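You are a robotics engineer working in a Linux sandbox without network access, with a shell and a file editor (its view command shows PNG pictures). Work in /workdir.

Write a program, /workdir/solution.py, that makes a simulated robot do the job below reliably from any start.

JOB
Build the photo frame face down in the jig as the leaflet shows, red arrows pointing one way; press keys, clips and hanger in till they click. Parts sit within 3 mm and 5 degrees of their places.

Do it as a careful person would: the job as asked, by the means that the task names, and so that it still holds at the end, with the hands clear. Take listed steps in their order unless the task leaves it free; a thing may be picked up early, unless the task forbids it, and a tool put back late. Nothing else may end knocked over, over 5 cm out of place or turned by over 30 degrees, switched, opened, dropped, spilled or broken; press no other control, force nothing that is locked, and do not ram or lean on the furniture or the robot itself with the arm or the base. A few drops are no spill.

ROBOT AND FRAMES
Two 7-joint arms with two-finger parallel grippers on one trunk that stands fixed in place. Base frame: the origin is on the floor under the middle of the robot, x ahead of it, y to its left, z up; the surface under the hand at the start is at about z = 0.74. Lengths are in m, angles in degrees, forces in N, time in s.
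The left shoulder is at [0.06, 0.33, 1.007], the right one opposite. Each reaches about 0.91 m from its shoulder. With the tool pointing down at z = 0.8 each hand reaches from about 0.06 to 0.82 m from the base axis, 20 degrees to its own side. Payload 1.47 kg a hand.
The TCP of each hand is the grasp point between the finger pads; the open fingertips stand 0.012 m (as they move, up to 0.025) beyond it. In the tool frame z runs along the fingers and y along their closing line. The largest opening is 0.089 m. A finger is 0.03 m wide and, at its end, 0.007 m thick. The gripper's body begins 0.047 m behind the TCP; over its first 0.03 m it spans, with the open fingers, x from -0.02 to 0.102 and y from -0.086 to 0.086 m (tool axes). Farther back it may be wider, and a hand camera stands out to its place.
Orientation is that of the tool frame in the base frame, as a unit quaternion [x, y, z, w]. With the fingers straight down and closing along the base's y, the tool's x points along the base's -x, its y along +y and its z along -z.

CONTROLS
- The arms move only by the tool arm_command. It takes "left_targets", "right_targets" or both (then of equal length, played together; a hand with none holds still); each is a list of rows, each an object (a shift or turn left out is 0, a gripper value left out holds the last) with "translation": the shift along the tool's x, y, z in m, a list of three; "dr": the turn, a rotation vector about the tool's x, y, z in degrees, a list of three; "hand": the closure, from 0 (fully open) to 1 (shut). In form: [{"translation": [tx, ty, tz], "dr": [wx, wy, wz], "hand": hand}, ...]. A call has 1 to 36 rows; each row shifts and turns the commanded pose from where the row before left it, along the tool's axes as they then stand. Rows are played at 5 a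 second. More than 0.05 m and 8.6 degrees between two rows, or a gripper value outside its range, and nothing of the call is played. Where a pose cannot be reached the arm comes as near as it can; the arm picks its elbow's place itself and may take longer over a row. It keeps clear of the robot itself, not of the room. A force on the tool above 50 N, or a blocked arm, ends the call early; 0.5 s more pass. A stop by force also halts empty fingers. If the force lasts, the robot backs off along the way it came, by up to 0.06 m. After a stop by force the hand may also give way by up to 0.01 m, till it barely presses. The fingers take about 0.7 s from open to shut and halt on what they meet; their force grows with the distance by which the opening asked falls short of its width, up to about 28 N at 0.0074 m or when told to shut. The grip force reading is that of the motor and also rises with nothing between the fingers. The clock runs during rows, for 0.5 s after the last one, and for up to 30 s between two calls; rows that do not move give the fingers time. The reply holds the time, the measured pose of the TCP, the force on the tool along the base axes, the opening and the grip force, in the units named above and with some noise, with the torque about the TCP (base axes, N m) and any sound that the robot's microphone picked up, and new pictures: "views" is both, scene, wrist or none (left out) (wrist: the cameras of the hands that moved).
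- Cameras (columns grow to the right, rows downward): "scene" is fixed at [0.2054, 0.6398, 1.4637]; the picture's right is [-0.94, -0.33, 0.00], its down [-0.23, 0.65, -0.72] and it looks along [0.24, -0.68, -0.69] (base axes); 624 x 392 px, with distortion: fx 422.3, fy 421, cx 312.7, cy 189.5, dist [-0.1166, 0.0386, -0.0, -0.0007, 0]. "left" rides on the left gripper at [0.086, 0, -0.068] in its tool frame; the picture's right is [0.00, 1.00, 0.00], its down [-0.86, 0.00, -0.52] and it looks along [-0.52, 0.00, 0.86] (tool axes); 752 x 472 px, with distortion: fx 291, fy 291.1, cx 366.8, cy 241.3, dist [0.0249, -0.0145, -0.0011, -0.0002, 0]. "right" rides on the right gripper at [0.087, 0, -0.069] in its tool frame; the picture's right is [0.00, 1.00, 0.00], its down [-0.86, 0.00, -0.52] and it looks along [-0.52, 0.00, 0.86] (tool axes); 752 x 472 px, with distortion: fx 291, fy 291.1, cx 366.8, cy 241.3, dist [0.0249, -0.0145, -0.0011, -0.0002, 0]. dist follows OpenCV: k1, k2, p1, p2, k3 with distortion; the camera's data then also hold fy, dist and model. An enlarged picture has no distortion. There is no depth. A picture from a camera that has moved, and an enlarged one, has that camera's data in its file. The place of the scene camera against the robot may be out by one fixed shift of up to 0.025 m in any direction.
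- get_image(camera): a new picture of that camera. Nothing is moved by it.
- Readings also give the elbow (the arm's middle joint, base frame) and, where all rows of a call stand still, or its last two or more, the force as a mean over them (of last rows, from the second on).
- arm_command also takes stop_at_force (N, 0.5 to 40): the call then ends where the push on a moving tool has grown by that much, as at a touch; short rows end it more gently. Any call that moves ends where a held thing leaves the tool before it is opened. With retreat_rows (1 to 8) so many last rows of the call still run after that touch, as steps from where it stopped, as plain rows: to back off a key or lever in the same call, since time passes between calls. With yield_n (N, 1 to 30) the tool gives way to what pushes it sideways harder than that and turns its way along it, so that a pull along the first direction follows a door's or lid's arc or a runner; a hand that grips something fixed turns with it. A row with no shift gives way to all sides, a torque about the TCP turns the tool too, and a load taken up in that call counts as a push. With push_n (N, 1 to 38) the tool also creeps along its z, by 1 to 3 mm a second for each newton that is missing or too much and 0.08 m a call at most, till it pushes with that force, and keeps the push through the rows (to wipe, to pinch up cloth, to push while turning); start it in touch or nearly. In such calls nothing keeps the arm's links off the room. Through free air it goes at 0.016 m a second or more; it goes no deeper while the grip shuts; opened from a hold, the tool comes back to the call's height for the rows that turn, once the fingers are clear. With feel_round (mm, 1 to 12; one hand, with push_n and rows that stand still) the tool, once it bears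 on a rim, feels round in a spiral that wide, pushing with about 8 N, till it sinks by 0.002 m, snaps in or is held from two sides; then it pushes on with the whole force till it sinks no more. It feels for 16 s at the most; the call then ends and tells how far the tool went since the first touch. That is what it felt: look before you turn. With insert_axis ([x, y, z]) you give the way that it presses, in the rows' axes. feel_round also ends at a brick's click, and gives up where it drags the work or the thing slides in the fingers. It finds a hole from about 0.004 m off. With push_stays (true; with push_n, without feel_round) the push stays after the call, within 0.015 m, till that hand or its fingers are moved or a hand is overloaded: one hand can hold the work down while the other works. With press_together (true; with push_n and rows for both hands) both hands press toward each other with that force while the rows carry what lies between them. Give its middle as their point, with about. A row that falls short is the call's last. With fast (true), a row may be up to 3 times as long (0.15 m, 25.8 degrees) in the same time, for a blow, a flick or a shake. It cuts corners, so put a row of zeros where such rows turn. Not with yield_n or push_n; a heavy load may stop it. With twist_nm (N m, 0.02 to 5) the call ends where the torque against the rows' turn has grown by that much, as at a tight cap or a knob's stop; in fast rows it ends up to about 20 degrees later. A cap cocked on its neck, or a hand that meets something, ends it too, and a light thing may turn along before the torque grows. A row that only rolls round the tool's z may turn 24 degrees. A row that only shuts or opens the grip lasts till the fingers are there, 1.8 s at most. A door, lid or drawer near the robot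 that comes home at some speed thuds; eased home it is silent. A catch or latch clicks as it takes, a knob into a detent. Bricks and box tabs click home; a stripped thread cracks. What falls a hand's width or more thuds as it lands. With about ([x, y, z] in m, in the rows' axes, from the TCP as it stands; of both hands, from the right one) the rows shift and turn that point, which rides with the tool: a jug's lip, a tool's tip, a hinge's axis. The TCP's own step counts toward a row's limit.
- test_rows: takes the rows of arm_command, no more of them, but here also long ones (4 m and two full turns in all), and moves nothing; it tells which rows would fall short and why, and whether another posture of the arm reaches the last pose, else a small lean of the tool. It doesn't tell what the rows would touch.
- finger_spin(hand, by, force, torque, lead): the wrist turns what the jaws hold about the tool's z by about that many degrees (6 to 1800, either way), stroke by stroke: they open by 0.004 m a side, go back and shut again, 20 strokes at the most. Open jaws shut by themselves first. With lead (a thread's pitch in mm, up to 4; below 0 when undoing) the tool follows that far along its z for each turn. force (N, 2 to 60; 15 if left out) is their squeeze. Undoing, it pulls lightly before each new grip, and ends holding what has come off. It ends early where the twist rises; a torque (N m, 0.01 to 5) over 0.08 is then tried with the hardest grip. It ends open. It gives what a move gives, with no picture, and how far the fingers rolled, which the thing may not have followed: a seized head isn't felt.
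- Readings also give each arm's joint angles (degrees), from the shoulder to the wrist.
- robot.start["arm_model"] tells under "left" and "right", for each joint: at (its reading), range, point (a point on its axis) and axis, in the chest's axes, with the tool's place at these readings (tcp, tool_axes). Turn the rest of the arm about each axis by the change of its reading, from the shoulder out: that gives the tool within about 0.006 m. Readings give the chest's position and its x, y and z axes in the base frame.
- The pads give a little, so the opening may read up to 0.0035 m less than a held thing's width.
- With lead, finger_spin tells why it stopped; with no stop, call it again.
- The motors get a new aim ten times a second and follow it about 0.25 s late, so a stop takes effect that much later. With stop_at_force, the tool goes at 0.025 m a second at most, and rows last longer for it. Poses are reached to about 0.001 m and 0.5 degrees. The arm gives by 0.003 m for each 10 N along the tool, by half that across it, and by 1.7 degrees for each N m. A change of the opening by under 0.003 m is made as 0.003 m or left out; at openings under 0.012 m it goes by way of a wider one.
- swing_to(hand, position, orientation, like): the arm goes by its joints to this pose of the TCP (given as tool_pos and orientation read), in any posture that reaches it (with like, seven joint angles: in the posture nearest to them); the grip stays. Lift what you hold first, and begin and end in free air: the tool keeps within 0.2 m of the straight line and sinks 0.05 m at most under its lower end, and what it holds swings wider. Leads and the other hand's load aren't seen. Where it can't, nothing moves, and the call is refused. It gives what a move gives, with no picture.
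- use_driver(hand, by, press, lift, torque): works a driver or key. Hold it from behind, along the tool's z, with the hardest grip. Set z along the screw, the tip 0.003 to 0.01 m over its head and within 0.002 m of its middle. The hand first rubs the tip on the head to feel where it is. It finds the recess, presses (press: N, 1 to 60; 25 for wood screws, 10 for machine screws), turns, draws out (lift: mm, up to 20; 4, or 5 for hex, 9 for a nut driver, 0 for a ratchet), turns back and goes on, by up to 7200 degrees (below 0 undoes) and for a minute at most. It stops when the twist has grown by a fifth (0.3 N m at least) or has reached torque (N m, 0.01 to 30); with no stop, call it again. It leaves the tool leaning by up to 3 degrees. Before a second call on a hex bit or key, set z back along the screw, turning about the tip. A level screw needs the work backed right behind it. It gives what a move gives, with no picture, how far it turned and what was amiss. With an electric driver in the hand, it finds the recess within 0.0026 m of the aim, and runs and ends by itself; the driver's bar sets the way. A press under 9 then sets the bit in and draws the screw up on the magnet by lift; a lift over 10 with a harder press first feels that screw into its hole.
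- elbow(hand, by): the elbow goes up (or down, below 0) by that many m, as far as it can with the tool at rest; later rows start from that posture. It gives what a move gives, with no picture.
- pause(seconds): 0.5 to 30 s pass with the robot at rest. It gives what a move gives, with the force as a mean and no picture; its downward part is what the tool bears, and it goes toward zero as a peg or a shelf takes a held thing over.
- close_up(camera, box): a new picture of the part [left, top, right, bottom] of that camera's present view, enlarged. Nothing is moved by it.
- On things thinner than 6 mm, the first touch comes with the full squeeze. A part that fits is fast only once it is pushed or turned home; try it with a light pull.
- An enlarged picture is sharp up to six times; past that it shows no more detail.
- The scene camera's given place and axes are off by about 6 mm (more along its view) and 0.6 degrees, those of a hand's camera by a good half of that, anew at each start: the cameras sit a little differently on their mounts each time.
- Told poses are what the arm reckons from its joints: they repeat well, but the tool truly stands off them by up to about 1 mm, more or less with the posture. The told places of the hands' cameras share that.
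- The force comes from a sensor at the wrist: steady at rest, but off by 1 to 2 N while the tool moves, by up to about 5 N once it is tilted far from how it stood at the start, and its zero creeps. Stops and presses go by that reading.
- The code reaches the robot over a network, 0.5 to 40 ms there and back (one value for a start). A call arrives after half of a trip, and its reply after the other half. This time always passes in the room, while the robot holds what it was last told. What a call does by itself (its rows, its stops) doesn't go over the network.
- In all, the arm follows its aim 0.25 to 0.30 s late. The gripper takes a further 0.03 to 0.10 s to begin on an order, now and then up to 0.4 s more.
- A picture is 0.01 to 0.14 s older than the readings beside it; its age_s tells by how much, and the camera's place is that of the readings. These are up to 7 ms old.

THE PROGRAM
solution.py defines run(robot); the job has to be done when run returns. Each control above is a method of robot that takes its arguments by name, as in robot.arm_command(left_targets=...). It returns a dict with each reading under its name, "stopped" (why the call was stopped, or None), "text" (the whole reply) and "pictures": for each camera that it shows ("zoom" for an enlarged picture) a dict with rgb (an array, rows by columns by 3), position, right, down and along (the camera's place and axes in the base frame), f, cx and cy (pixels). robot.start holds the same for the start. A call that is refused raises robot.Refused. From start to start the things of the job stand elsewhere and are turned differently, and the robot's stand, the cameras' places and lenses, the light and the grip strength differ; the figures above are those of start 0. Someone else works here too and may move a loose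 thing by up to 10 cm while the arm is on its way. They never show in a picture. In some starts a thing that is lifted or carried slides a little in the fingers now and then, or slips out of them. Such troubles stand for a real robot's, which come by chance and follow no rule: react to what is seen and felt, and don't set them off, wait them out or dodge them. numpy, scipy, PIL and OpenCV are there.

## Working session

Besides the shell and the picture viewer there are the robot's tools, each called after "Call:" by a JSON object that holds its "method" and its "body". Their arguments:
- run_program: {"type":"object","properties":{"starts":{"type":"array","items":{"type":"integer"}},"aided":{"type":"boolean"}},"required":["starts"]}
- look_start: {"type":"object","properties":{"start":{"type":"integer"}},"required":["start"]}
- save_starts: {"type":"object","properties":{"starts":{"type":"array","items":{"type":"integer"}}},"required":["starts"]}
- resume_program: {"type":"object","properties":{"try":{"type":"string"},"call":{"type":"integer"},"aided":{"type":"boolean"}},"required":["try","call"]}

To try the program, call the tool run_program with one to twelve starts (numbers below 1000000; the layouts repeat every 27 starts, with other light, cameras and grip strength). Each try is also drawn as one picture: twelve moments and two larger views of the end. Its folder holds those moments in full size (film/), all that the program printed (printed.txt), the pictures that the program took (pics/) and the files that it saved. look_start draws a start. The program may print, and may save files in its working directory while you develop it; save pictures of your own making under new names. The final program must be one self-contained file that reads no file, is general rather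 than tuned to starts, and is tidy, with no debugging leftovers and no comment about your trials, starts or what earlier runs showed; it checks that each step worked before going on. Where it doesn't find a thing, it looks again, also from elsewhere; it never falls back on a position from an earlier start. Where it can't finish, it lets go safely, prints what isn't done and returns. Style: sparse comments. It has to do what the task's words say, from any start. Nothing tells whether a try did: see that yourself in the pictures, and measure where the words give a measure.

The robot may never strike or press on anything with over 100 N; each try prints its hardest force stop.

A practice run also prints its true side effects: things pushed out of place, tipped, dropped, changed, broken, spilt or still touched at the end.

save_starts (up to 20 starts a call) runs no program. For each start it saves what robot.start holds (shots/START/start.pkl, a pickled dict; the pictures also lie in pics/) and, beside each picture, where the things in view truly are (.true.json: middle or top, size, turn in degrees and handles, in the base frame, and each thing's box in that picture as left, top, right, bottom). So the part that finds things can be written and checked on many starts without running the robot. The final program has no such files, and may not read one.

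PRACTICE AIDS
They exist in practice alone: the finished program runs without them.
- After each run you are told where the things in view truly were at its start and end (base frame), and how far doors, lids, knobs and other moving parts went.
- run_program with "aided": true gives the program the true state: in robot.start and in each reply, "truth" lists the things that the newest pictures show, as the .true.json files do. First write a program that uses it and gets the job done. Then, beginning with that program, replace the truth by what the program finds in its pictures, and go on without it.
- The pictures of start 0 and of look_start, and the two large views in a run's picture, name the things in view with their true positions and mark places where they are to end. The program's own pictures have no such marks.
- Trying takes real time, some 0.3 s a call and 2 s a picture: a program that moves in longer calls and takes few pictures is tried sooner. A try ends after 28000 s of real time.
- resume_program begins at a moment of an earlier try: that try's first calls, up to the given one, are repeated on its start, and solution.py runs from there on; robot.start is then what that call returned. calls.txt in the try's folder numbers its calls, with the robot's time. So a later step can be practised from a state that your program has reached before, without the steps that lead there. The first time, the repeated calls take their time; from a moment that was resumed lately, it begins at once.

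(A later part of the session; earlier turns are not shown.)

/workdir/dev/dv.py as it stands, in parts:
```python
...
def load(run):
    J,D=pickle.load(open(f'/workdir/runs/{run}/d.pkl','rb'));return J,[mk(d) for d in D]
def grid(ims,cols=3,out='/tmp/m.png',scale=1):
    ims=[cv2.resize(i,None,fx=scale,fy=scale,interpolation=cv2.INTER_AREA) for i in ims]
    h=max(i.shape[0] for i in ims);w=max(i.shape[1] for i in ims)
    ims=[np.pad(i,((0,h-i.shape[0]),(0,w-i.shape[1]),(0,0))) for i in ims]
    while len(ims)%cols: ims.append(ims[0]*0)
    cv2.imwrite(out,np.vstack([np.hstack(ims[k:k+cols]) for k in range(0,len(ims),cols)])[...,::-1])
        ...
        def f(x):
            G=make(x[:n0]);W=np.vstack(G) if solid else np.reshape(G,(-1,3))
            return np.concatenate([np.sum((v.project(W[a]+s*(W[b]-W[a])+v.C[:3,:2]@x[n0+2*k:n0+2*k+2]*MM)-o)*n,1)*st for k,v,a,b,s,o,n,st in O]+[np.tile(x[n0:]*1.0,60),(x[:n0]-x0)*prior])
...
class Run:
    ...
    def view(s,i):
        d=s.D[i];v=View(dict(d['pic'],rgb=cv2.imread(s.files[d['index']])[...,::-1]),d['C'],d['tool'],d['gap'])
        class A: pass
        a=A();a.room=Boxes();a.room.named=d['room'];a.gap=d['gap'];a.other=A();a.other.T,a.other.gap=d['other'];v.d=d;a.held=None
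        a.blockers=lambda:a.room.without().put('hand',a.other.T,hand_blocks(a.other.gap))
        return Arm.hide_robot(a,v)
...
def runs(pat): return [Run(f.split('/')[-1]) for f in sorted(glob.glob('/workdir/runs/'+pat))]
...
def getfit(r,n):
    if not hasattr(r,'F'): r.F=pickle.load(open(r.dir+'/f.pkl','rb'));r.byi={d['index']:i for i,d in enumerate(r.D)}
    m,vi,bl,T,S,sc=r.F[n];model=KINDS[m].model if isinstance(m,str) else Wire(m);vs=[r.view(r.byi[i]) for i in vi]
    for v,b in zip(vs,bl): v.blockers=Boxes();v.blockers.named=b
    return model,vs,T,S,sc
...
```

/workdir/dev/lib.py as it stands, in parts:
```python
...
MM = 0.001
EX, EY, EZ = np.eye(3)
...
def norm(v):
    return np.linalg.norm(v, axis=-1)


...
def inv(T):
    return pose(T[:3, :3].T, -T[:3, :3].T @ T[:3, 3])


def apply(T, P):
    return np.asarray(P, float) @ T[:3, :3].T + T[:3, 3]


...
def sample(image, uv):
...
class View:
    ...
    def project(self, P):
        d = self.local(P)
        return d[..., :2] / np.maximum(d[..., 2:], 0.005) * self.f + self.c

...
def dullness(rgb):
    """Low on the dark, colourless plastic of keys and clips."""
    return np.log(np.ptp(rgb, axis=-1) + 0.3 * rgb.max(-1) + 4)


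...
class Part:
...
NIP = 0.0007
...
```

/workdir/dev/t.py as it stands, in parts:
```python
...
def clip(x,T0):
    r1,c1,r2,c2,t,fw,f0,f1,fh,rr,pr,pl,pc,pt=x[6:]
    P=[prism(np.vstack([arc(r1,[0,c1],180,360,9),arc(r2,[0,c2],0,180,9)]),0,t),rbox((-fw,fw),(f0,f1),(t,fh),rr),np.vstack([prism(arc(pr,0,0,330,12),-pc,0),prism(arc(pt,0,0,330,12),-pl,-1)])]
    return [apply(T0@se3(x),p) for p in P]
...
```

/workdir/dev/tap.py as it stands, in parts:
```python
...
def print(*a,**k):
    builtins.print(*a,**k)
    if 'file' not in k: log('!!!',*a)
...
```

```bash
cd /workdir && grep -v '^ *#' runs/025_start95/log.txt | cut -c1-200 | sed -n '/^pecks/,$p'
```

```text
pecks key left 1 [ 0.5 -0.1  6.1]
landed [449.6  39.9 803. ] gap 15.9 [-0.2 -0.3  0.8] clicks 0 tilt [0.55 0.14]
deep push 3 [449.2  40.1 803. ] gap 15.9 [ 1.4 -2.5  2.5] clicks 0 tilt [0.77 0.06]
deep push 8 [449.2  40.1 802.9] gap 15.9 [-0.7 -0.7  8.4] clicks 0 tilt [0.77 0.06]
deep push 15 [449.2  40.2 802.9] gap 15.9 [-2.1 -0.5 16.5] clicks 0 tilt [ 0.98 -0.03]
deep push 25 [449.2  40.2 802.8] gap 15.9 [-3.6  1.3 26.7] clicks 0 tilt [1.38 0.05]
deep push 38 [449.2  40.3 802.8] gap 15.9 [-5.7  3.4 41.4] clicks 0 tilt [ 1.96 -0.06]
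deep push 3 [449.4  40.  803. ] gap 15.9 [ 1.  -2.5  2.4] clicks 0 tilt [0.77 0.06]
stood [478.7  39.7 809. ] gap 15.9 [ 0.  -0.2  0.8] clicks 0 tilt [0.51 0.04]
stood 3N [478.9  39.5 809. ] gap 15.9 [ 0.  -0.5  3.5] clicks 0 tilt [0.77 0.06]
top [478.9  39.3 814.7] gap 8.1 [-0.1 -0.4  0.5] clicks 0 tilt [ 0.62 -0.  ]
top 3N [479.1  39.4 814.7] gap 8.1 [-0.1 -0.7  3.1] clicks 0 tilt [0.77 0.06]
key height 11.89999999999991
  at 2.2 after 0 [478.8  39.8 812.8] gap 21.3 [-0.5 -0.1  0.4] clicks 0 tilt [0.51 0.04]
  soft [478.8  39.9 812.7] gap 15.9 [-0.1 -0.5  0.3] clicks 0 tilt [0.51 0.04]
NIP depth 2.20 holds True
  at 1.8 after 26 [479.   39.8 813. ] gap 20.7 [-0.1 -0.4  0.1] clicks 0 tilt [0.51 0.04]
  soft [479.3  39.7 813.9] gap 15.3 [-0.2  0.1  2.5] clicks 0 tilt [ 0.57 -0.11]
NIP depth 1.00 holds True
  at 1.5 after 8 [478.5  39.4 813.3] gap 21.3 [-0.1 -0.2  0.3] clicks 0 tilt [ 0.57 -0.11]
  soft [478.5  39.4 813.1] gap 15.9 [-0.2  0.1  0.2] clicks 0 tilt [ 0.57 -0.11]
NIP depth 1.80 holds True
  at 1.25 after 15 [479.   39.4 813.7] gap 20.7 [0.  0.  0.2] clicks 0 tilt [ 0.57 -0.11]
  soft [479.   39.3 814.1] gap 14.7 [-0.3 -0.1  1.2] clicks 0 tilt [ 0.62 -0.01]
NIP depth 0.80 holds False
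  at 2.2 after 2 [478.8  39.8 812.8] gap 21.3 [-1.3 -0.7  2.8] clicks 0 tilt [0.66 0.1 ]
  soft [480.1  40.2 813.5] gap 15.6 [-1.   0.2  2.9] clicks 0 tilt [0.7  0.21]
NIP depth 1.40 holds True
over [449.5  39.4 817.3] gap 15.3 [-0.2 -0.1  0.3] clicks 0 tilt [ 0.74 -0.3 ]
down [449.7  39.9 802.8] gap 15.3 [-0.2 -0.3  1. ] clicks 0 tilt [ 0.74 -0.3 ]
push 3 [449.8  39.8 802.8] gap 15.3 [-0.7  0.2  3.2] clicks 0 tilt [ 0.74 -0.3 ]
push 8 [449.8  39.8 802.8] gap 15.3 [-1.5  0.9  8.4] clicks 0 tilt [ 0.79 -0.2 ]
push 15 [449.5  39.6 802.7] gap 15.9 [-2.6  2.4 18.2] clicks 0 tilt [ 1.25 -0.27]
push 25 [449.4  39.5 802.6] gap 15.9 [-5.1  3.6 28.4] clicks 0 tilt [ 1.51 -0.25]
push 38 [449.2  39.3 802.9] gap 16.8 [-7.4  5.5 43.4] clicks 0 tilt [ 2.04 -0.46]
out [449.7  39.7 819.4] gap 15.3 [-0.5  0.   0.1] clicks 0 tilt [ 0.74 -0.3 ]
stood [479.1  40.5 814.7] gap 15.3 [-0.4  0.1  1.2] clicks 0 tilt [ 0.74 -0.3 ]
stood 3N [478.8  40.4 814.5] gap 15.6 [ 0.  -0.9  2.7] clicks 0 tilt [ 0.74 -0.3 ]
  at 1.8 after 0 [478.5  40.2 813. ] gap 21.3 [-0.4  0.2  0.4] clicks 0 tilt [ 0.74 -0.3 ]
  soft [479.   40.1 814.2] gap 14.4 [-0.4 -0.3  2.7] clicks 0 tilt [ 0.74 -0.3 ]
NIP depth 0.70 holds False
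!!! calls 195 pics 20 t 543 cpu 7 real 270
```

```bash
cd /workdir
cat dev/keys.py | head -50; ls runs/025_start95/pics | tail -12
```

```text
from dv import *
import re
def keycases(pat='020*'):
    out=[]
    for r in runs(pat):
        L=open(r.dir+'/log.txt').read().split('\n');call=None
        for l in L:
            m=re.search(r'> inspect_small #(\d+)',l)
            if m: call=int(m[1])
            if l.strip().startswith('< inspect_small <key'):
                p=np.array([float(x) for x in re.search(r'<key \[([^]]*)\]',l)[1].split()]);m=re.search(r'tilt (\d+)/(\d+) yaw (\S+)/(\S+)>',l)
                if not m: continue
                P=apply(r.extra,p*MM);idx=[i for i,d in enumerate(r.D) if d['call']>call][:3]
                vs=[r.view(i) for i in idx];ok=[k for k,v in enumerate(vs) if norm(v.project(P)-[376,236])<150 and v.pixels_per_mm(P)>5]
                vs=[vs[k] for k in ok]
                T,sc=Sighting(vs,P,'dark').best(KEY,True)
                t=min((t for t in r.true[r.D[idx[0]]['index']] if t['name']=='bow tie key'),key=lambda t:norm(t['centre']-P))
                if sc<.7: continue
                if abs(T[2,2])>.7: T=T if (T[2,2]>0)==(t['tilt']<90) else T@pose(turn(EX,180))
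                out.append((r.name,[idx[k] for k in ok],T,t['tilt'],t['yaw']))
    return out
if __name__=='__main__':
    C=keycases();pickle.dump(C,open('/workdir/dev/keys.pkl','wb'));print(len(C))
278_zoom.json
278_zoom.png
281_zoom.json
281_zoom.png
295_zoom.json
295_zoom.png
298_zoom.json
298_zoom.png
299_zoom.json
299_zoom.png
411_zoom.json
411_zoom.png
```

```bash
cd /workdir/dev && cat > t2.py <<'E'
from dv import *
C=pickle.load(open('keys.pkl','rb'))
print([(c[0][9:],c[3],c[4]) for c in C])
R={};ims=[]
for name,idx,T,tilt,yaw in [c for c in C if c[3]>45][:5]+[c for c in C if c[3]<45][:3]:
    r=R.setdefault(name,Run(name))
    for i in idx[:3]:
        v=r.view(i);u=v.project(T[:3,3]).astype(int)
        im=cv2.getRectSubPix(np.ascontiguousarray(v.rgb),(240,240),tuple(map(float,u))).astype('f4')
        im=cv2.GaussianBlur(im,(0,0),1.2);m=np.median(im[100:140,100:140])
        ims.append(np.clip(im*110/m,0,255).astype('u1'))
grid(ims,6)
E
python3 t2.py
```

```text
[('101', 90, 155.0), ('101', 0, -120.0), ('101', 0, -63.0), ('101', 90, -144.0), ('101', 90, 180.0), ('101', 90, 180.0), ('101', 90, 89.0), ('101', 90, -179.0), ('102', 0, -98.0), ('102', 0, 101.0), ('102', 0, 55.0), ('102', 0, 20.0), ('82', 0, -106.0), ('82', 0, 20.0), ('82', 0, -54.0), ('83', 0, -129.0), ('83', 0, 15.0), ('83', 0, 113.0), ('83', 90, -9.0), ('83', 90, 0.0), ('83', 90, -180.0), ('83', 55, 76.0), ('85', 90, -77.0), ('85', 0, 127.0), ('85', 0, 60.0), ('85', 0, -144.0), ('85', 90, -180.0), ('87', 0, 180.0), ('87', 0, -25.0), ('87', 0, 32.0), ('87', 0, 145.0), ('88', 0, -19.0), ('88', 0, 13.0), ('88', 0, 138.0), ('88', 90, -178.0), ('88', 90, 180.0), ('90', 90, 103.0), ('90', 0, 41.0), ('90', 0, 96.0), ('90', 0, 136.0), ('90', 90, 0.0), ('90', 0, 90.0), ('90', 0, 90.0), ('90', 0, 100.0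), ('90', 0, 90.0), ('90', 0, -89.0), ('90', 0, 91.0), ('90', 0, -89.0), ('90', 0, -88.0), ('90', 0, -90.0), ('90', 0, -91.0), ('90', 0, 90.0), ('90', 0, 90.0), ('90', 0, -90.0), ('90', 0, 89.0), ('90', 0, 89.0), ('90', 0, 90.0), ('90', 0, -90.0), ('90', 0, 89.0), ('90', 0, -90.0), ('90', 0, -89.0), ('90', 0, -91.0), ('91', 90, 173.0), ('91', 0, -132.0), ('91', 0, 2.0), ('91', 0, 42.0), ('95', 0, 96.0), ('95', 180, -9.0), ('95', 0, 28.0), ('95', 90, -14.0), ('95', 90, 1.0), ('95', 90, 0.0), ('96', 90, 167.0), ('96', 90, -102.0), ('96', 0, 85.0), ('96', 0, 175.0), ('96', 0, 134.0), ('96', 0, 133.0), ('96', 0, 45.0), ('96', 0, 44.0), ('96', 0, -135.0), ('96', 0, 44.0), ('96', 0, 44.0), ('96', 0, -45.0), ('96', 0, -136.0), ('96', 0, 45.0), ('96', 0, -135.0), ('96', 0, -45.0), ('96', 0, 136.0), ('96', 0, 137.0), ('96', 0, 134.0), ('96', 0, -136.0), ('96', 0, -135.0), ('96', 0, 45.0), ('96', 0, -136.0), ('96', 0, 44.0), ('96', 0, 44.0), ('97', 0, -176.0), ('97', 0, -135.0), ('97', 0, -3.0), ('97', 0, 102.0), ('97', 0, -133.0), ('97', 90, 116.0), ('97', 0, -1.0), ('97', 0, -1.0), ('97', 0, 178.0), ('97', 0, 179.0), ('97', 0, 1.0), ('97', 0, 180.0), ('97', 0, 180.0), ('97', 0, 179.0), ('97', 180, 164.0), ('97', 180, 90.0), ('97', 180, -90.0), ('97', 180, -91.0), ('97', 90, 115.0), ('97', 90, 137.0), ('97', 90, 134.0), ('97', 0, -180.0), ('97', 0, 0.0)]
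```

View /tmp/m.png

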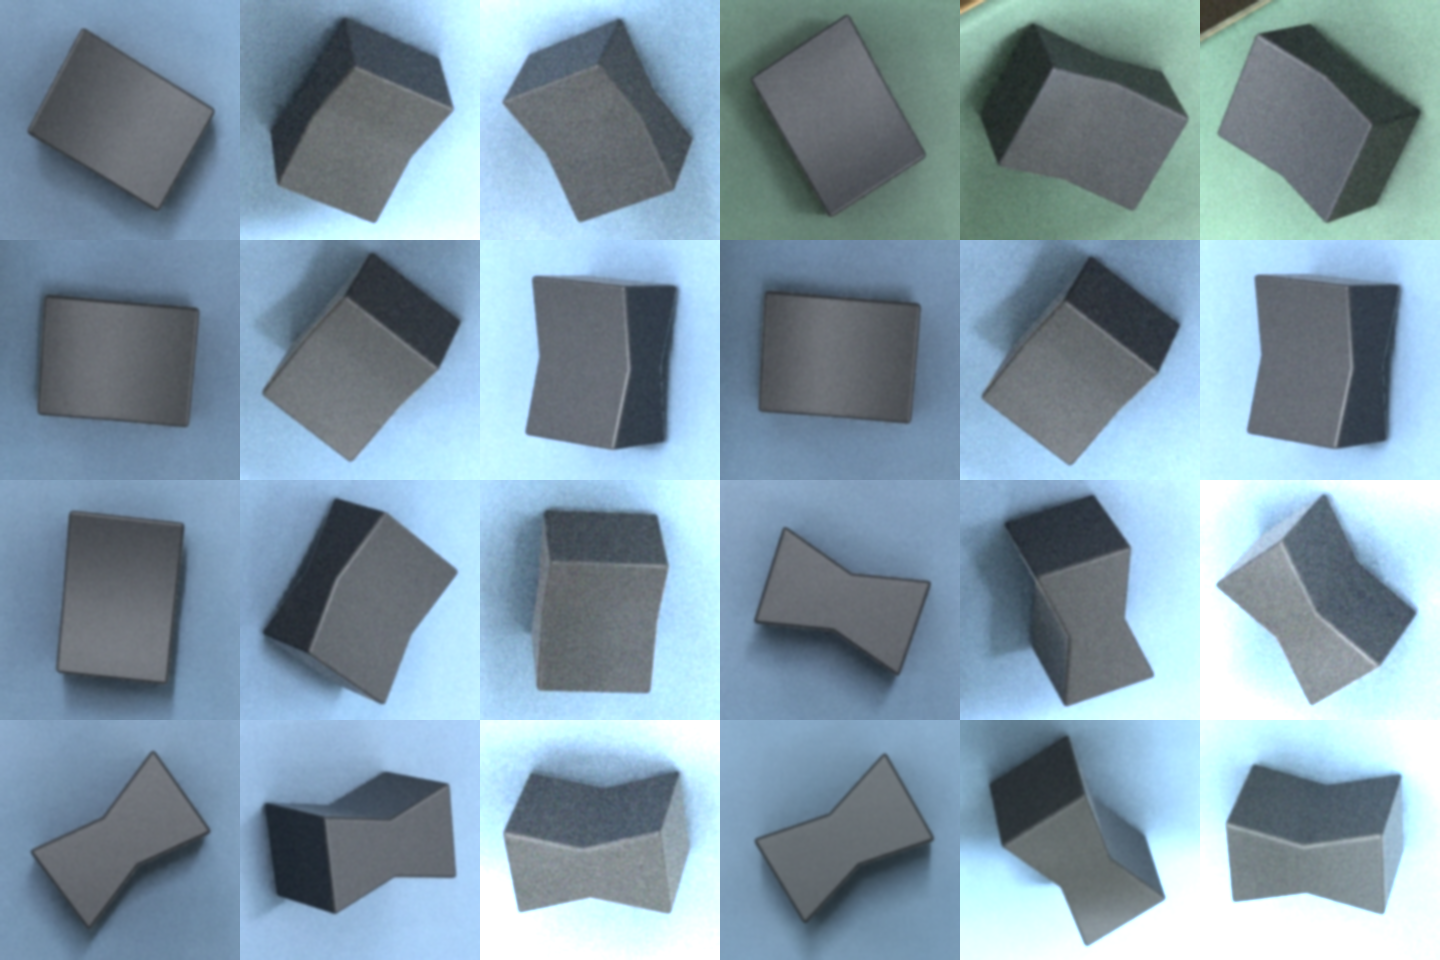

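```bash
cd /workdir/dev && cat > t2.py <<'E'
from dv import *
C=pickle.load(open('keys.pkl','rb'))
R={};ims=[]
for name,idx,T,tilt,yaw in [c for c in C if '95' in c[0]][1:4]:
    r=R.setdefault(name,Run(name));print(tilt)
    for i in idx[:3]:
        v=r.view(i);u=v.project(T[:3,3]).astype(int)
        im=cv2.getRectSubPix(np.ascontiguousarray(v.rgb),(220,220),tuple(map(float,u))).astype('f4')
        im=cv2.GaussianBlur(im,(0,0),.7);m=np.median(im[100:140,100:140])
        ims.append(cv2.resize(np.clip(im*100/m,0,255).astype('u1'),None,fx=2,fy=2,interpolation=cv2.INTER_CUBIC))
grid(ims,3)
E
python3 t2.py
```

```text
180
0
90
```

View /tmp/m.png

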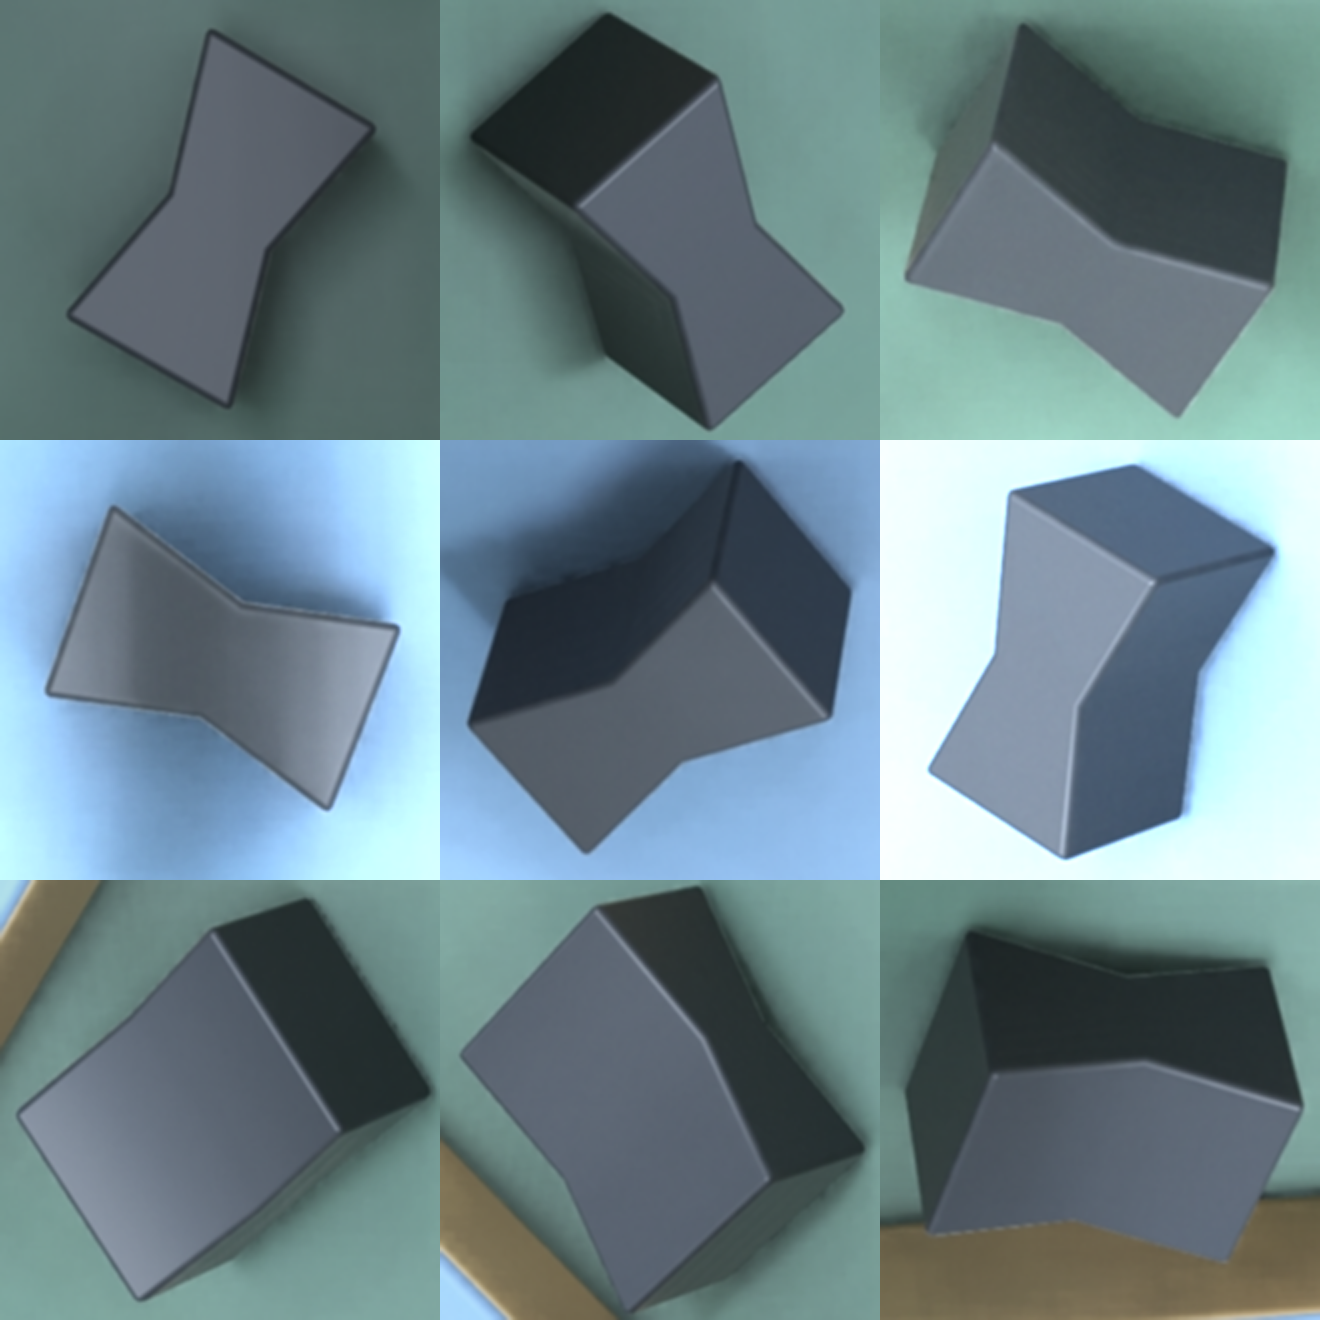

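```bash
cd /workdir
cp -r src src_ctx6; cat src/f_find.py; grep -n "^def \|^class \|    def " src/b_vision.py; cat dev/ed.py; sed -n '80,120p' dev/dv.py
```

```text
# ---------------------------------------------------------------- finding things in pictures

def warmth(rgb):
    r, _, b = np.moveaxis(rgb + 4, -1, 0)
    return ramp((r - b) / (r + b), 0.02, 0.1)


def paleness(rgb):
    return ramp(rgb.min(-1), 130, 170)


def dullness(rgb):
    """Low on the dark, colourless plastic of keys and clips."""
    return np.log(np.ptp(rgb, axis=-1) + 0.3 * rgb.max(-1) + 4)


def yellowness(rgb):
    r, g, b = np.moveaxis(rgb, -1, 0)
    return (np.minimum(r, g) - b - 0.6 * np.abs(r - 1.15 * g)) / (g + 25)


def edge_field(image, scale):
    """Strength (0 to 1) times the doubled-angle direction of the picture's edges."""
    image = np.atleast_3d(image)
    gx, gy = [np.atleast_3d(cv2.Sobel(image, cv2.CV_32F, i, 1 - i)) / 4 for i in (1, 0)]
    field = np.dstack([np.sum(gx * gx - gy * gy, 2), np.sum(2 * gx * gy, 2)])
    return field / (norm(field) + scale ** 2)[..., None]


def colour_edges(rgb):
    return edge_field(rgb, 0.05 * norm(rgb) + 5)


def shrunk(image, times, blur=0.7):
    return cv2.GaussianBlur(cv2.resize(image, None, fx=1 / times, fy=1 / times, interpolation=cv2.INTER_AREA), (0, 0), blur)


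def flat_search(view, z, outline, yaws, colour, count, cell):
    """Likeliest poses at the height z of a flat shape with the given outline (mm)."""
    corners = np.array(list(itertools.product(*[(0, n) for n in view.rgb.shape[1::-1]])))
    middle = view.on_level(np.array(view.rgb.shape[1::-1]) / 2, z)[:2]
    seen = np.clip(view.on_level(corners, z)[:, :2], middle - 0.42, middle + 0.42)
    radius = int(norm(outline).max() * MM / cell) + 4
    low = seen.min(0) - radius * cell
    size = 2 * (np.ptp(seen, axis=0) / cell + 2 * radius).astype(int)
    X, Y = np.meshgrid(*[low[i] + (np.arange(size[i]) - 0.5) * cell / 2 for i in (0, 1)])
    uv = view.project(np.dstack([X, Y, np.full_like(X, z)]))
    rgb = sample(view.smooth, uv)
    region = 0.1 * (colour(rgb) - 0.7) if colour else np.zeros(X.shape)
    scene = shrunk((np.dstack([colour_edges(rgb), region]) * view.shows(uv)[..., None]).astype(np.float32), 2)
    best, best_yaw = -np.inf, 0
    for yaw in yaws:
        shape = np.zeros((4 * radius + 2,) * 2, np.float32)
        corners = outline @ turn(EZ, yaw)[:2, :2].T * 2 * MM / cell + 2 * radius + 0.5
        cv2.fillPoly(shape, [np.round(corners * 8).astype(np.int32)], 1, shift=3)
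        shape = cv2.GaussianBlur(shape, (0, 0), 0.7)
        pattern = shrunk(np.dstack([edge_field(shape, 0.3), shape]), 2)
        score = cv2.matchTemplate(scene, pattern, cv2.TM_CCORR) / np.sum(pattern[..., :2] ** 2)
        best, best_yaw = np.maximum(best, score), np.where(score > best, yaw, best_yaw)
    found = []
    for _ in range(count):
        row, column = np.unravel_index(best.argmax(), best.shape)
        place = low + (np.array([column, row]) + radius) * cell
        found.append(pose(turn(EZ, best_yaw[row, column]), [*place, z]))
        covered = outline @ found[-1][:2, :2].T * MM / cell + [column, row]
        cv2.fillPoly(best, [np.round(covered).astype(np.int32)], -1)
    return found


def shows_arrow(view, P, radius):
    """Is there a red mark within radius of the point P?"""
    steps = np.linspace(-1, 1, 21) * (radius + 0.012)
    offsets = np.stack(np.meshgrid(steps, steps, 0), -1).reshape(-1, 3)
    r, g, _ = (sample(view.smooth, view.project(P + offsets)) + 8).T
    return (r / g)[norm(offsets) < radius].max() > max(1.6, 1.25 * np.median(r / g))


def share_in_view(model, view, T):
    return len(visible_outline(model, view, T)[0]) / max(len(model.outline(view, T)[0]), 1)


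def fit_flat(kind, views, T):
    """Pose and support of a rail or sheet whose top the first view shows about at T; it may lie tilted."""
    top = apply(T, EZ * kind.size[2])
    ray = (top - views[0].eye) / (top - views[0].eye)[2]
    reaches = [max(2, r * views[0].pixels_per_mm(top)) for r in (5, 4, 3, 2, 1.2, 0.6, 0.6)]
    best = (T, 0)
    for roll, dz in itertools.product((0, 22, -22), (0, -0.009, 0.009)) if len(views) > 1 else [(0, 0)]:
        start = shifted(turned(T, turn(T[:3, 0], roll), top), ray * dz)
        best = max(best, fit(kind.model, views, start, (5, 5, 6, 10, 8, 3), reaches, frame=T, slack=0.4), key=lambda f: f[1])
        if best[1] > 0.93:
            break
    return best


def flat_poses(views, kinds, mat):
    """Rails or sheets that the views may show, as (score, kind, pose), the likeliest first."""
    found = []
    for kind in kinds:
        colour = {GLASS: None, PHOTO: paleness}.get(kind, warmth)
        for z in (-0.002,) if kind in RAILS else (0.025, 0):
            for T in flat_search(views[0], mat + z + kind.size[2], kind.rim, range(0, 360 if kind in RAILS else 180, 3),
                                 colour, 5 if kind in RAILS else 3, 0.003):
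                T, score = fit_flat(kind, views, raised(T, -kind.size[2]))
                found.append((score * min(1, 0.12 + share_in_view(kind.model, views[0], T)), kind, T))
    return sorted(found, key=lambda f: -f[0])


def leaflet_foot(view, J):
    """Where, behind the jig at J, the leaflet's pale lower edge stands on the table."""
    x, y, yaw = [a.ravel() for a in np.meshgrid(np.arange(160, 320, 2.5), np.arange(-150, 151, 10), np.arange(-20, 21))]
    s, a = np.linspace(-210, 210, 29), np.radians(yaw)
    line = np.stack([x[:, None] - np.outer(np.sin(a), s), y[:, None] + np.outer(np.cos(a), s), np.full((len(x), len(s)), -7)], -1)
    table, paper = [np.log(sample(view.smooth[..., 0], view.project(apply(J, (line + EX * d) * MM))) + 10) for d in (-3, 3)]
    score = np.clip(paper - table, -0.5, 0.5).mean(1)
    best = score > score.max() - 0.003
    foot = J @ at(x[best].mean(), y[best].mean(), -7, yaw[best].mean())
    ends = view.project(apply(foot, np.outer([1, -1], EY * 0.22)))
    return foot if score.max() > 0.25 and ((ends > 0) & (ends < view.rgb.shape[1::-1])).all() else None


def spots(view, z, shade):
    """Small patches that stand out as a dark or a brass part would: (score, pixel) of each."""
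    scale = 1 / view.pixels_per_mm(view.on_level(np.array(view.rgb.shape[1::-1]) / 2, z))
    rgb = cv2.resize(view.smooth, None, fx=scale, fy=scale, interpolation=cv2.INTER_AREA)
    sign, length = (-dullness(rgb), 41) if shade == "dark" else (2 * np.maximum(yellowness(rgb), 0.1), 65)
    sign = cv2.morphologyEx(cv2.medianBlur(sign, 3), cv2.MORPH_OPEN, disc(2 if shade == "dark" else 1))
    ground = cv2.morphologyEx(sign, cv2.MORPH_OPEN, disc(11))
    for a in np.radians(np.arange(0, 180, 15)):
        line, end = np.zeros((length, length), np.uint8), np.round(np.array([np.cos(a), np.sin(a)]) * (length // 2))
        cv2.line(line, *[tuple((length // 2 + s * end).astype(int).tolist()) for s in (1, -1)], 1)
        ground = np.maximum(ground, cv2.morphologyEx(sign, cv2.MORPH_OPEN, line | line[::-1, ::-1]))
    score = cv2.GaussianBlur(np.minimum(sign - ground, 0.6), (0, 0), 3.5 if shade == "dark" else 5)
    found = []
    for row, column in np.argwhere((score == cv2.dilate(score, disc(9))) & (score > 0.07)):
        uv = (np.array([column, row]) + 0.5) / scale - 0.5
        patch = rgb[max(row - 3, 0):row + 4, max(column - 3, 0):column + 4]
        if shade == "dark":
            likeness = np.mean(ramp(-np.ptp(patch, axis=2) / (patch.max(2) + 40), -0.24, -0.12) * ramp(-patch.max(2), -190, -140))
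        else:
            likeness = ramp(np.percentile(yellowness(patch), 70), 0.2, 0.45)
        if view.shows(uv):
            found.append((float(score[row, column] * likeness), uv))
    return found


def attitudes(kind, resting):
    """Rotations to try: those in which the part rests on a level top, or all of them."""
    if resting:
        downs = {KEY: [-EZ, EX, EY], CLIP: [-EZ, EZ, (0.96, 0.08, 0.28), (-0.96, 0.08, 0.28)], HANGER: [-EZ, EZ, EY]}[kind]
    else:
        k = np.arange(90) + 0.5
        downs = np.array([turn(EZ, 137.5 * i) @ [np.sqrt(1 - z * z), 0, z] for i, z in zip(k, 1 - k / 45)])
        downs = downs[{KEY: (downs[:, 0] > -0.1) & (downs[:, 1] > -0.1), CLIP: np.abs(downs[:, 1]) < 0.9,
                       HANGER: (downs[:, 1] > -0.1) & (np.abs(downs[:, 0]) < 0.6)}[kind]]
    return [turn(EZ, yaw) @ axes(np.cross(down, (0.6, 0.7, 0.2)), -unit(down)).T
            for down in downs for yaw in range(0, 360, 8 if kind is HANGER else 15)]


class Sighting:
    """Several close views of one place, in which a small part's pose is searched."""
    HALF, PER_MM, FINE = 24, 1.5, 5

    def __init__(self, views, P, shade):
        self.views, self.P = views, P
        self.radius = int((17 if shade == "dark" else 26) * self.PER_MM)
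        steps = np.arange(-10, 10.1, 0.8) * MM
        self.offsets = np.stack(np.meshgrid(steps, steps, steps), -1).reshape(-1, 3)
        self.scenes, self.cells, self.scales = [], [], []
        n = 2 * (self.radius + self.HALF) + 1
        line = (np.arange(n * self.FINE) + 0.5) / self.FINE - n / 2
        for view in views:
            scale, centre = self.PER_MM / view.pixels_per_mm(P), view.project(P)
            uv = centre + np.dstack(np.meshgrid(line, line)) / scale
            rgb = sample(view.smooth, uv)
            if shade == "dark":
                region = ramp(-np.ptp(rgb, axis=2) / (rgb.max(2) + 30), -0.19, -0.1) * ramp(-rgb.max(2), -190, -140)
            else:
                region = np.maximum(ramp(yellowness(rgb), 0.15, 0.35), 0.7 * ramp(rgb[..., :2].min(2), 235, 250))
            scene = np.dstack([3 * colour_edges(rgb), 0.25 * (region - 0.6)]) * view.shows(uv)[..., None]
            cell = np.clip(np.round((view.project(P + self.offsets) - centre) * scale), -self.HALF, self.HALF) + self.HALF
            self.scenes.append(shrunk(scene.astype(np.float32), self.FINE))
            self.cells.append((cell @ [1, 2 * self.HALF + 1]).astype(int))
            self.scales.append(scale)

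    def match(self, kind, R):
        T, total = pose(R, self.P - R @ kind.middle), 0
        for view, scene, cells, scale in zip(self.views, self.scenes, self.cells, self.scales):
            shape, centre = np.zeros((4 * self.radius + 2,) * 2, np.float32), view.project(self.P)
            for P in kind.solid.placed(T):
                uv = (view.project(P) - centre) * 2 * scale + 2 * self.radius + 0.5
                cv2.fillConvexPoly(shape, cv2.convexHull(np.round(uv * 8).astype(np.int32)), 1, shift=3)
            shape = shrunk(shape, 2, 0.3)
            total = total + cv2.matchTemplate(scene, np.dstack([edge_field(shape, 0.5), shape]), cv2.TM_CCORR).ravel()[cells]
        return total.max(), shifted(T, self.offsets[total.argmax()])

    def best(self, kind, resting):
        matches = sorted((self.match(kind, R) for R in attitudes(kind, resting)), key=lambda m: -m[0])
        tried, best = [], (None, 0)
        for _, T in matches:
            if any(angle(T @ twin, other) < 20 for twin in kind.twins for other in tried):
                continue
            tried.append(T)
            per_mm = self.views[0].pixels_per_mm(self.P)
            reaches = [max(2, r * per_mm) for r in (1.8, 1.3, 0.9, 0.6, 0.35, 0.2)]
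            best = max(best, fit(kind.model, self.views, T, (3, 3, 3, 15, 15, 15), reaches, within=0.15 * per_mm), key=lambda f: f[1])
            if best[1] > 0.92 or len(tried) == (5 if resting else 10):
                break
        return best
3:def camera_pose(pic):
8:def sample(image, uv):
17:def disc(radius):
21:class View:
24:    def __init__(self, pic, C, tool=None, gap=None):
41:    def eye(self):
45:    def smooth(self):
50:    def local(self, P):
53:    def project(self, P):
57:    def ray(self, uv):
61:    def on_level(self, uv, z):
65:    def pixels_per_mm(self, P):
68:    def shows(self, uv):
71:    def mask(self, pieces):
79:    def hide(self, pieces, grow=3):
84:def along_segments(view, T, A, B, spacing):
96:class Wire:
99:    def __init__(self, segments, shade=None):
102:    def outline(self, view, T, spacing=5):
106:class Solid:
109:    def __init__(self, pieces, shade=None):
116:    def placed(self, T):
119:    def outline(self, view, T, spacing=5):
136:def ring(points):
141:def prism(outline, low, high):
146:def block(x, y, z):
150:def ramp(v, low, high):
154:def brassiness(rgb):
159:def find_edges(view, uv, n, reach, shade):
183:def visible_outline(model, view, T, spacing=5):
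193:def support(model, views, T, within=1.5):
204:def solve_within(A, b, low, high):
216:def fit(model, views, T, sigma, reaches=(8, 5, 3, 2, 2), frame=None, slack=0.2, within=1.5):
def sub(f,a,b,n=1):
    f='/workdir/'+f;s=open(f).read();assert a in s,(f,a);open(f,'w').write(s.replace(a,b) if n==0 else s.replace(a,b,n))
def cut(f,a,b,new):
    f='/workdir/'+f;s=open(f).read();i=s.index(a);j=s.index(b,i);open(f,'w').write(s[:i]+new+s[j:])
    def __init__(s,n=0): s.start=pickle.load(open(f'/workdir/shots/{n}/start.pkl','rb'))
def bench(n,J=None):
    b=Builder(FakeRobot(n))
    for a in b.arms:
        T=pose(downward(-a.side*60),[0.3,a.side*0.5,TABLE_TOP+.28]);a.q=a.postures(T)[0];a.T=a.aim=T
    if J is not None:
        b.J=J;b.jig_by={a:J for a in b.arms};b.fence(at(200,0,-7));b.use(b.arms[0]);b.located=True
    return b
def jig_of(n):
    from truth import truth
    g=[t for t in truth(n) if t['name']=='small glass pane'][0]['centre'];return pose(None,[g[0]-.085,g[1]+.215,.7485])
def kinematic():
    def follow(s,path,gap=None,**k):
        q=s.rehearse(s.q,[s.aim]+list(path))
        if q is None: raise NoWay('sim short')
        s.q=q;s.T=s.aim=path[-1]
        if gap is not None: s.gap=gap
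    Arm.follow=lambda s,path,gap=None,step=0,**k:follow(s,path,gap)
    Arm.rest=lambda s,*a:None
    def swing_to(r,hand,position,like,orientation):
        return {hand+'_tool_pos':position,hand+'_orientation':orientation,hand+'_joint angles':like,hand+'_wrist_force':[0,0,0],hand+'_wrist_torque':[0,0,0],hand+'_finger_gap':r.arms[hand].gap,'stopped':None}
    FakeRobot.swing_to=swing_to
def kbench(n):
    kinematic();b=bench(n,jig_of(n));b.arms[0].robot.arms={a.name:a for a in b.arms};return b
```

```bash
cd /workdir/dev && sed -i 's/b.fence(at(200,0,-7))/b.fence(J@at(200,0,-7))/' dv.py && cat > t2.py <<'E'
from dv import *
ims=[]
for r in runs('020*'):
    r.F=pickle.load(open(r.dir+'/f.pkl','rb'));r.byi={d['index']:i for i,d in enumerate(r.D)}
    best={}
    for n,(m,vi,bl,T,S,sc) in enumerate(r.F):
        if isinstance(m,str): continue
        p=apply(inv(r.extra),T[:3,3])*1000
        if abs(abs(p[0])-92)<9 and abs(abs(p[1])-67)<9 and sc>best.get(tuple(vi),(0,))[0]: best[tuple(vi)]=(sc,n)
    out=[]
    for sc,n in list(best.values())[:8]:
        _,vs,T,S,sc=getfit(r,n);p=np.sign(apply(inv(r.extra),T[:3,3]))
        key=apply(S,np.outer([-4,-2,0,2,4],[p[0],-p[1],0])*.7*MM);wood=apply(S,np.array([[-18*p[0],0,0],[0,-18*p[1],0],[-14*p[0],0,0],[0,-14*p[1],0]])*MM)
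        d=[np.median(dullness(sample(v.smooth,v.project(wood))))-np.median(dullness(sample(v.smooth,v.project(key)))) for v in vs]
        t=[t for t in r.true[vs[-1].d['index']] if t['name']=='bow tie key' and norm(t['centre']-S[:3,3]+EZ*.006)<.004]
        out.append(('K' if t else '-')+str(np.round(d,1)))
        if t or len(out)==1: ims.append(cv2.getRectSubPix(np.ascontiguousarray(vs[-1].rgb),(260,260),tuple(map(float,vs[-1].project(S[:3,3])))))
    print(r.name,*out)
grid(ims[:24],8,scale=.6)
E
python3 t2.py
```

```text
020_start101 -[1.6 1.5] -[1.2 1.4] -[0.9 1.5] -[1.3 2. ]
020_start102 -[1.5 2. ] -[0.6 0.6] -[1.8 2.1] -[0.3 0.1]
020_start82 -[1.7 2. ] -[0.6 0.2] -[1.8 2.4] -[1.8 1.6]
020_start83 -[0.5 0.4] -[0.5 0.6] -[0.7 0.7] -[ 0.1 -0.2] -[1.  1.4]
020_start85 -[1.6 0.6] -[2.2 1.6] -[0.2 1. ] -[1.4 2. ]
020_start87 -[1.3 2.1] -[0.6 0.4] -[0.3 0.3] -[0.2 0.3]
020_start88 -[0.4 0.6] -[2.3 1.7] -[1.8 2.3] -[1.4 0.7]
020_start90 -[1.6 1.8] K[1.2 1.4] K[1.2 1.4] K[1.2 1.4] K[1.2 1.5] K[1.2 1.4] K[1.2 1.5] K[1.2 1.5]
020_start91 -[0.6 0.7]
020_start95 -[1.7 0.4] -[0.5 0.5] -[-0.   0.4] -[0.3 0.4]
020_start96 -[1.3 2.2] -[0.7 0.6] K[1.5 1.2] K[1.5 1.2] K[1.5 1.3] K[1.5 0.8] K[1.5 0.8] K[1.4 0.8]
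020_start97 -[1.3 2.2] -[0.7 0.5] -[0.4 0.6] K[1.5 1.2] K[1.6 1.2] K[1.6 1.1] K[1.6 1.1] K[1.5 1.2]
```

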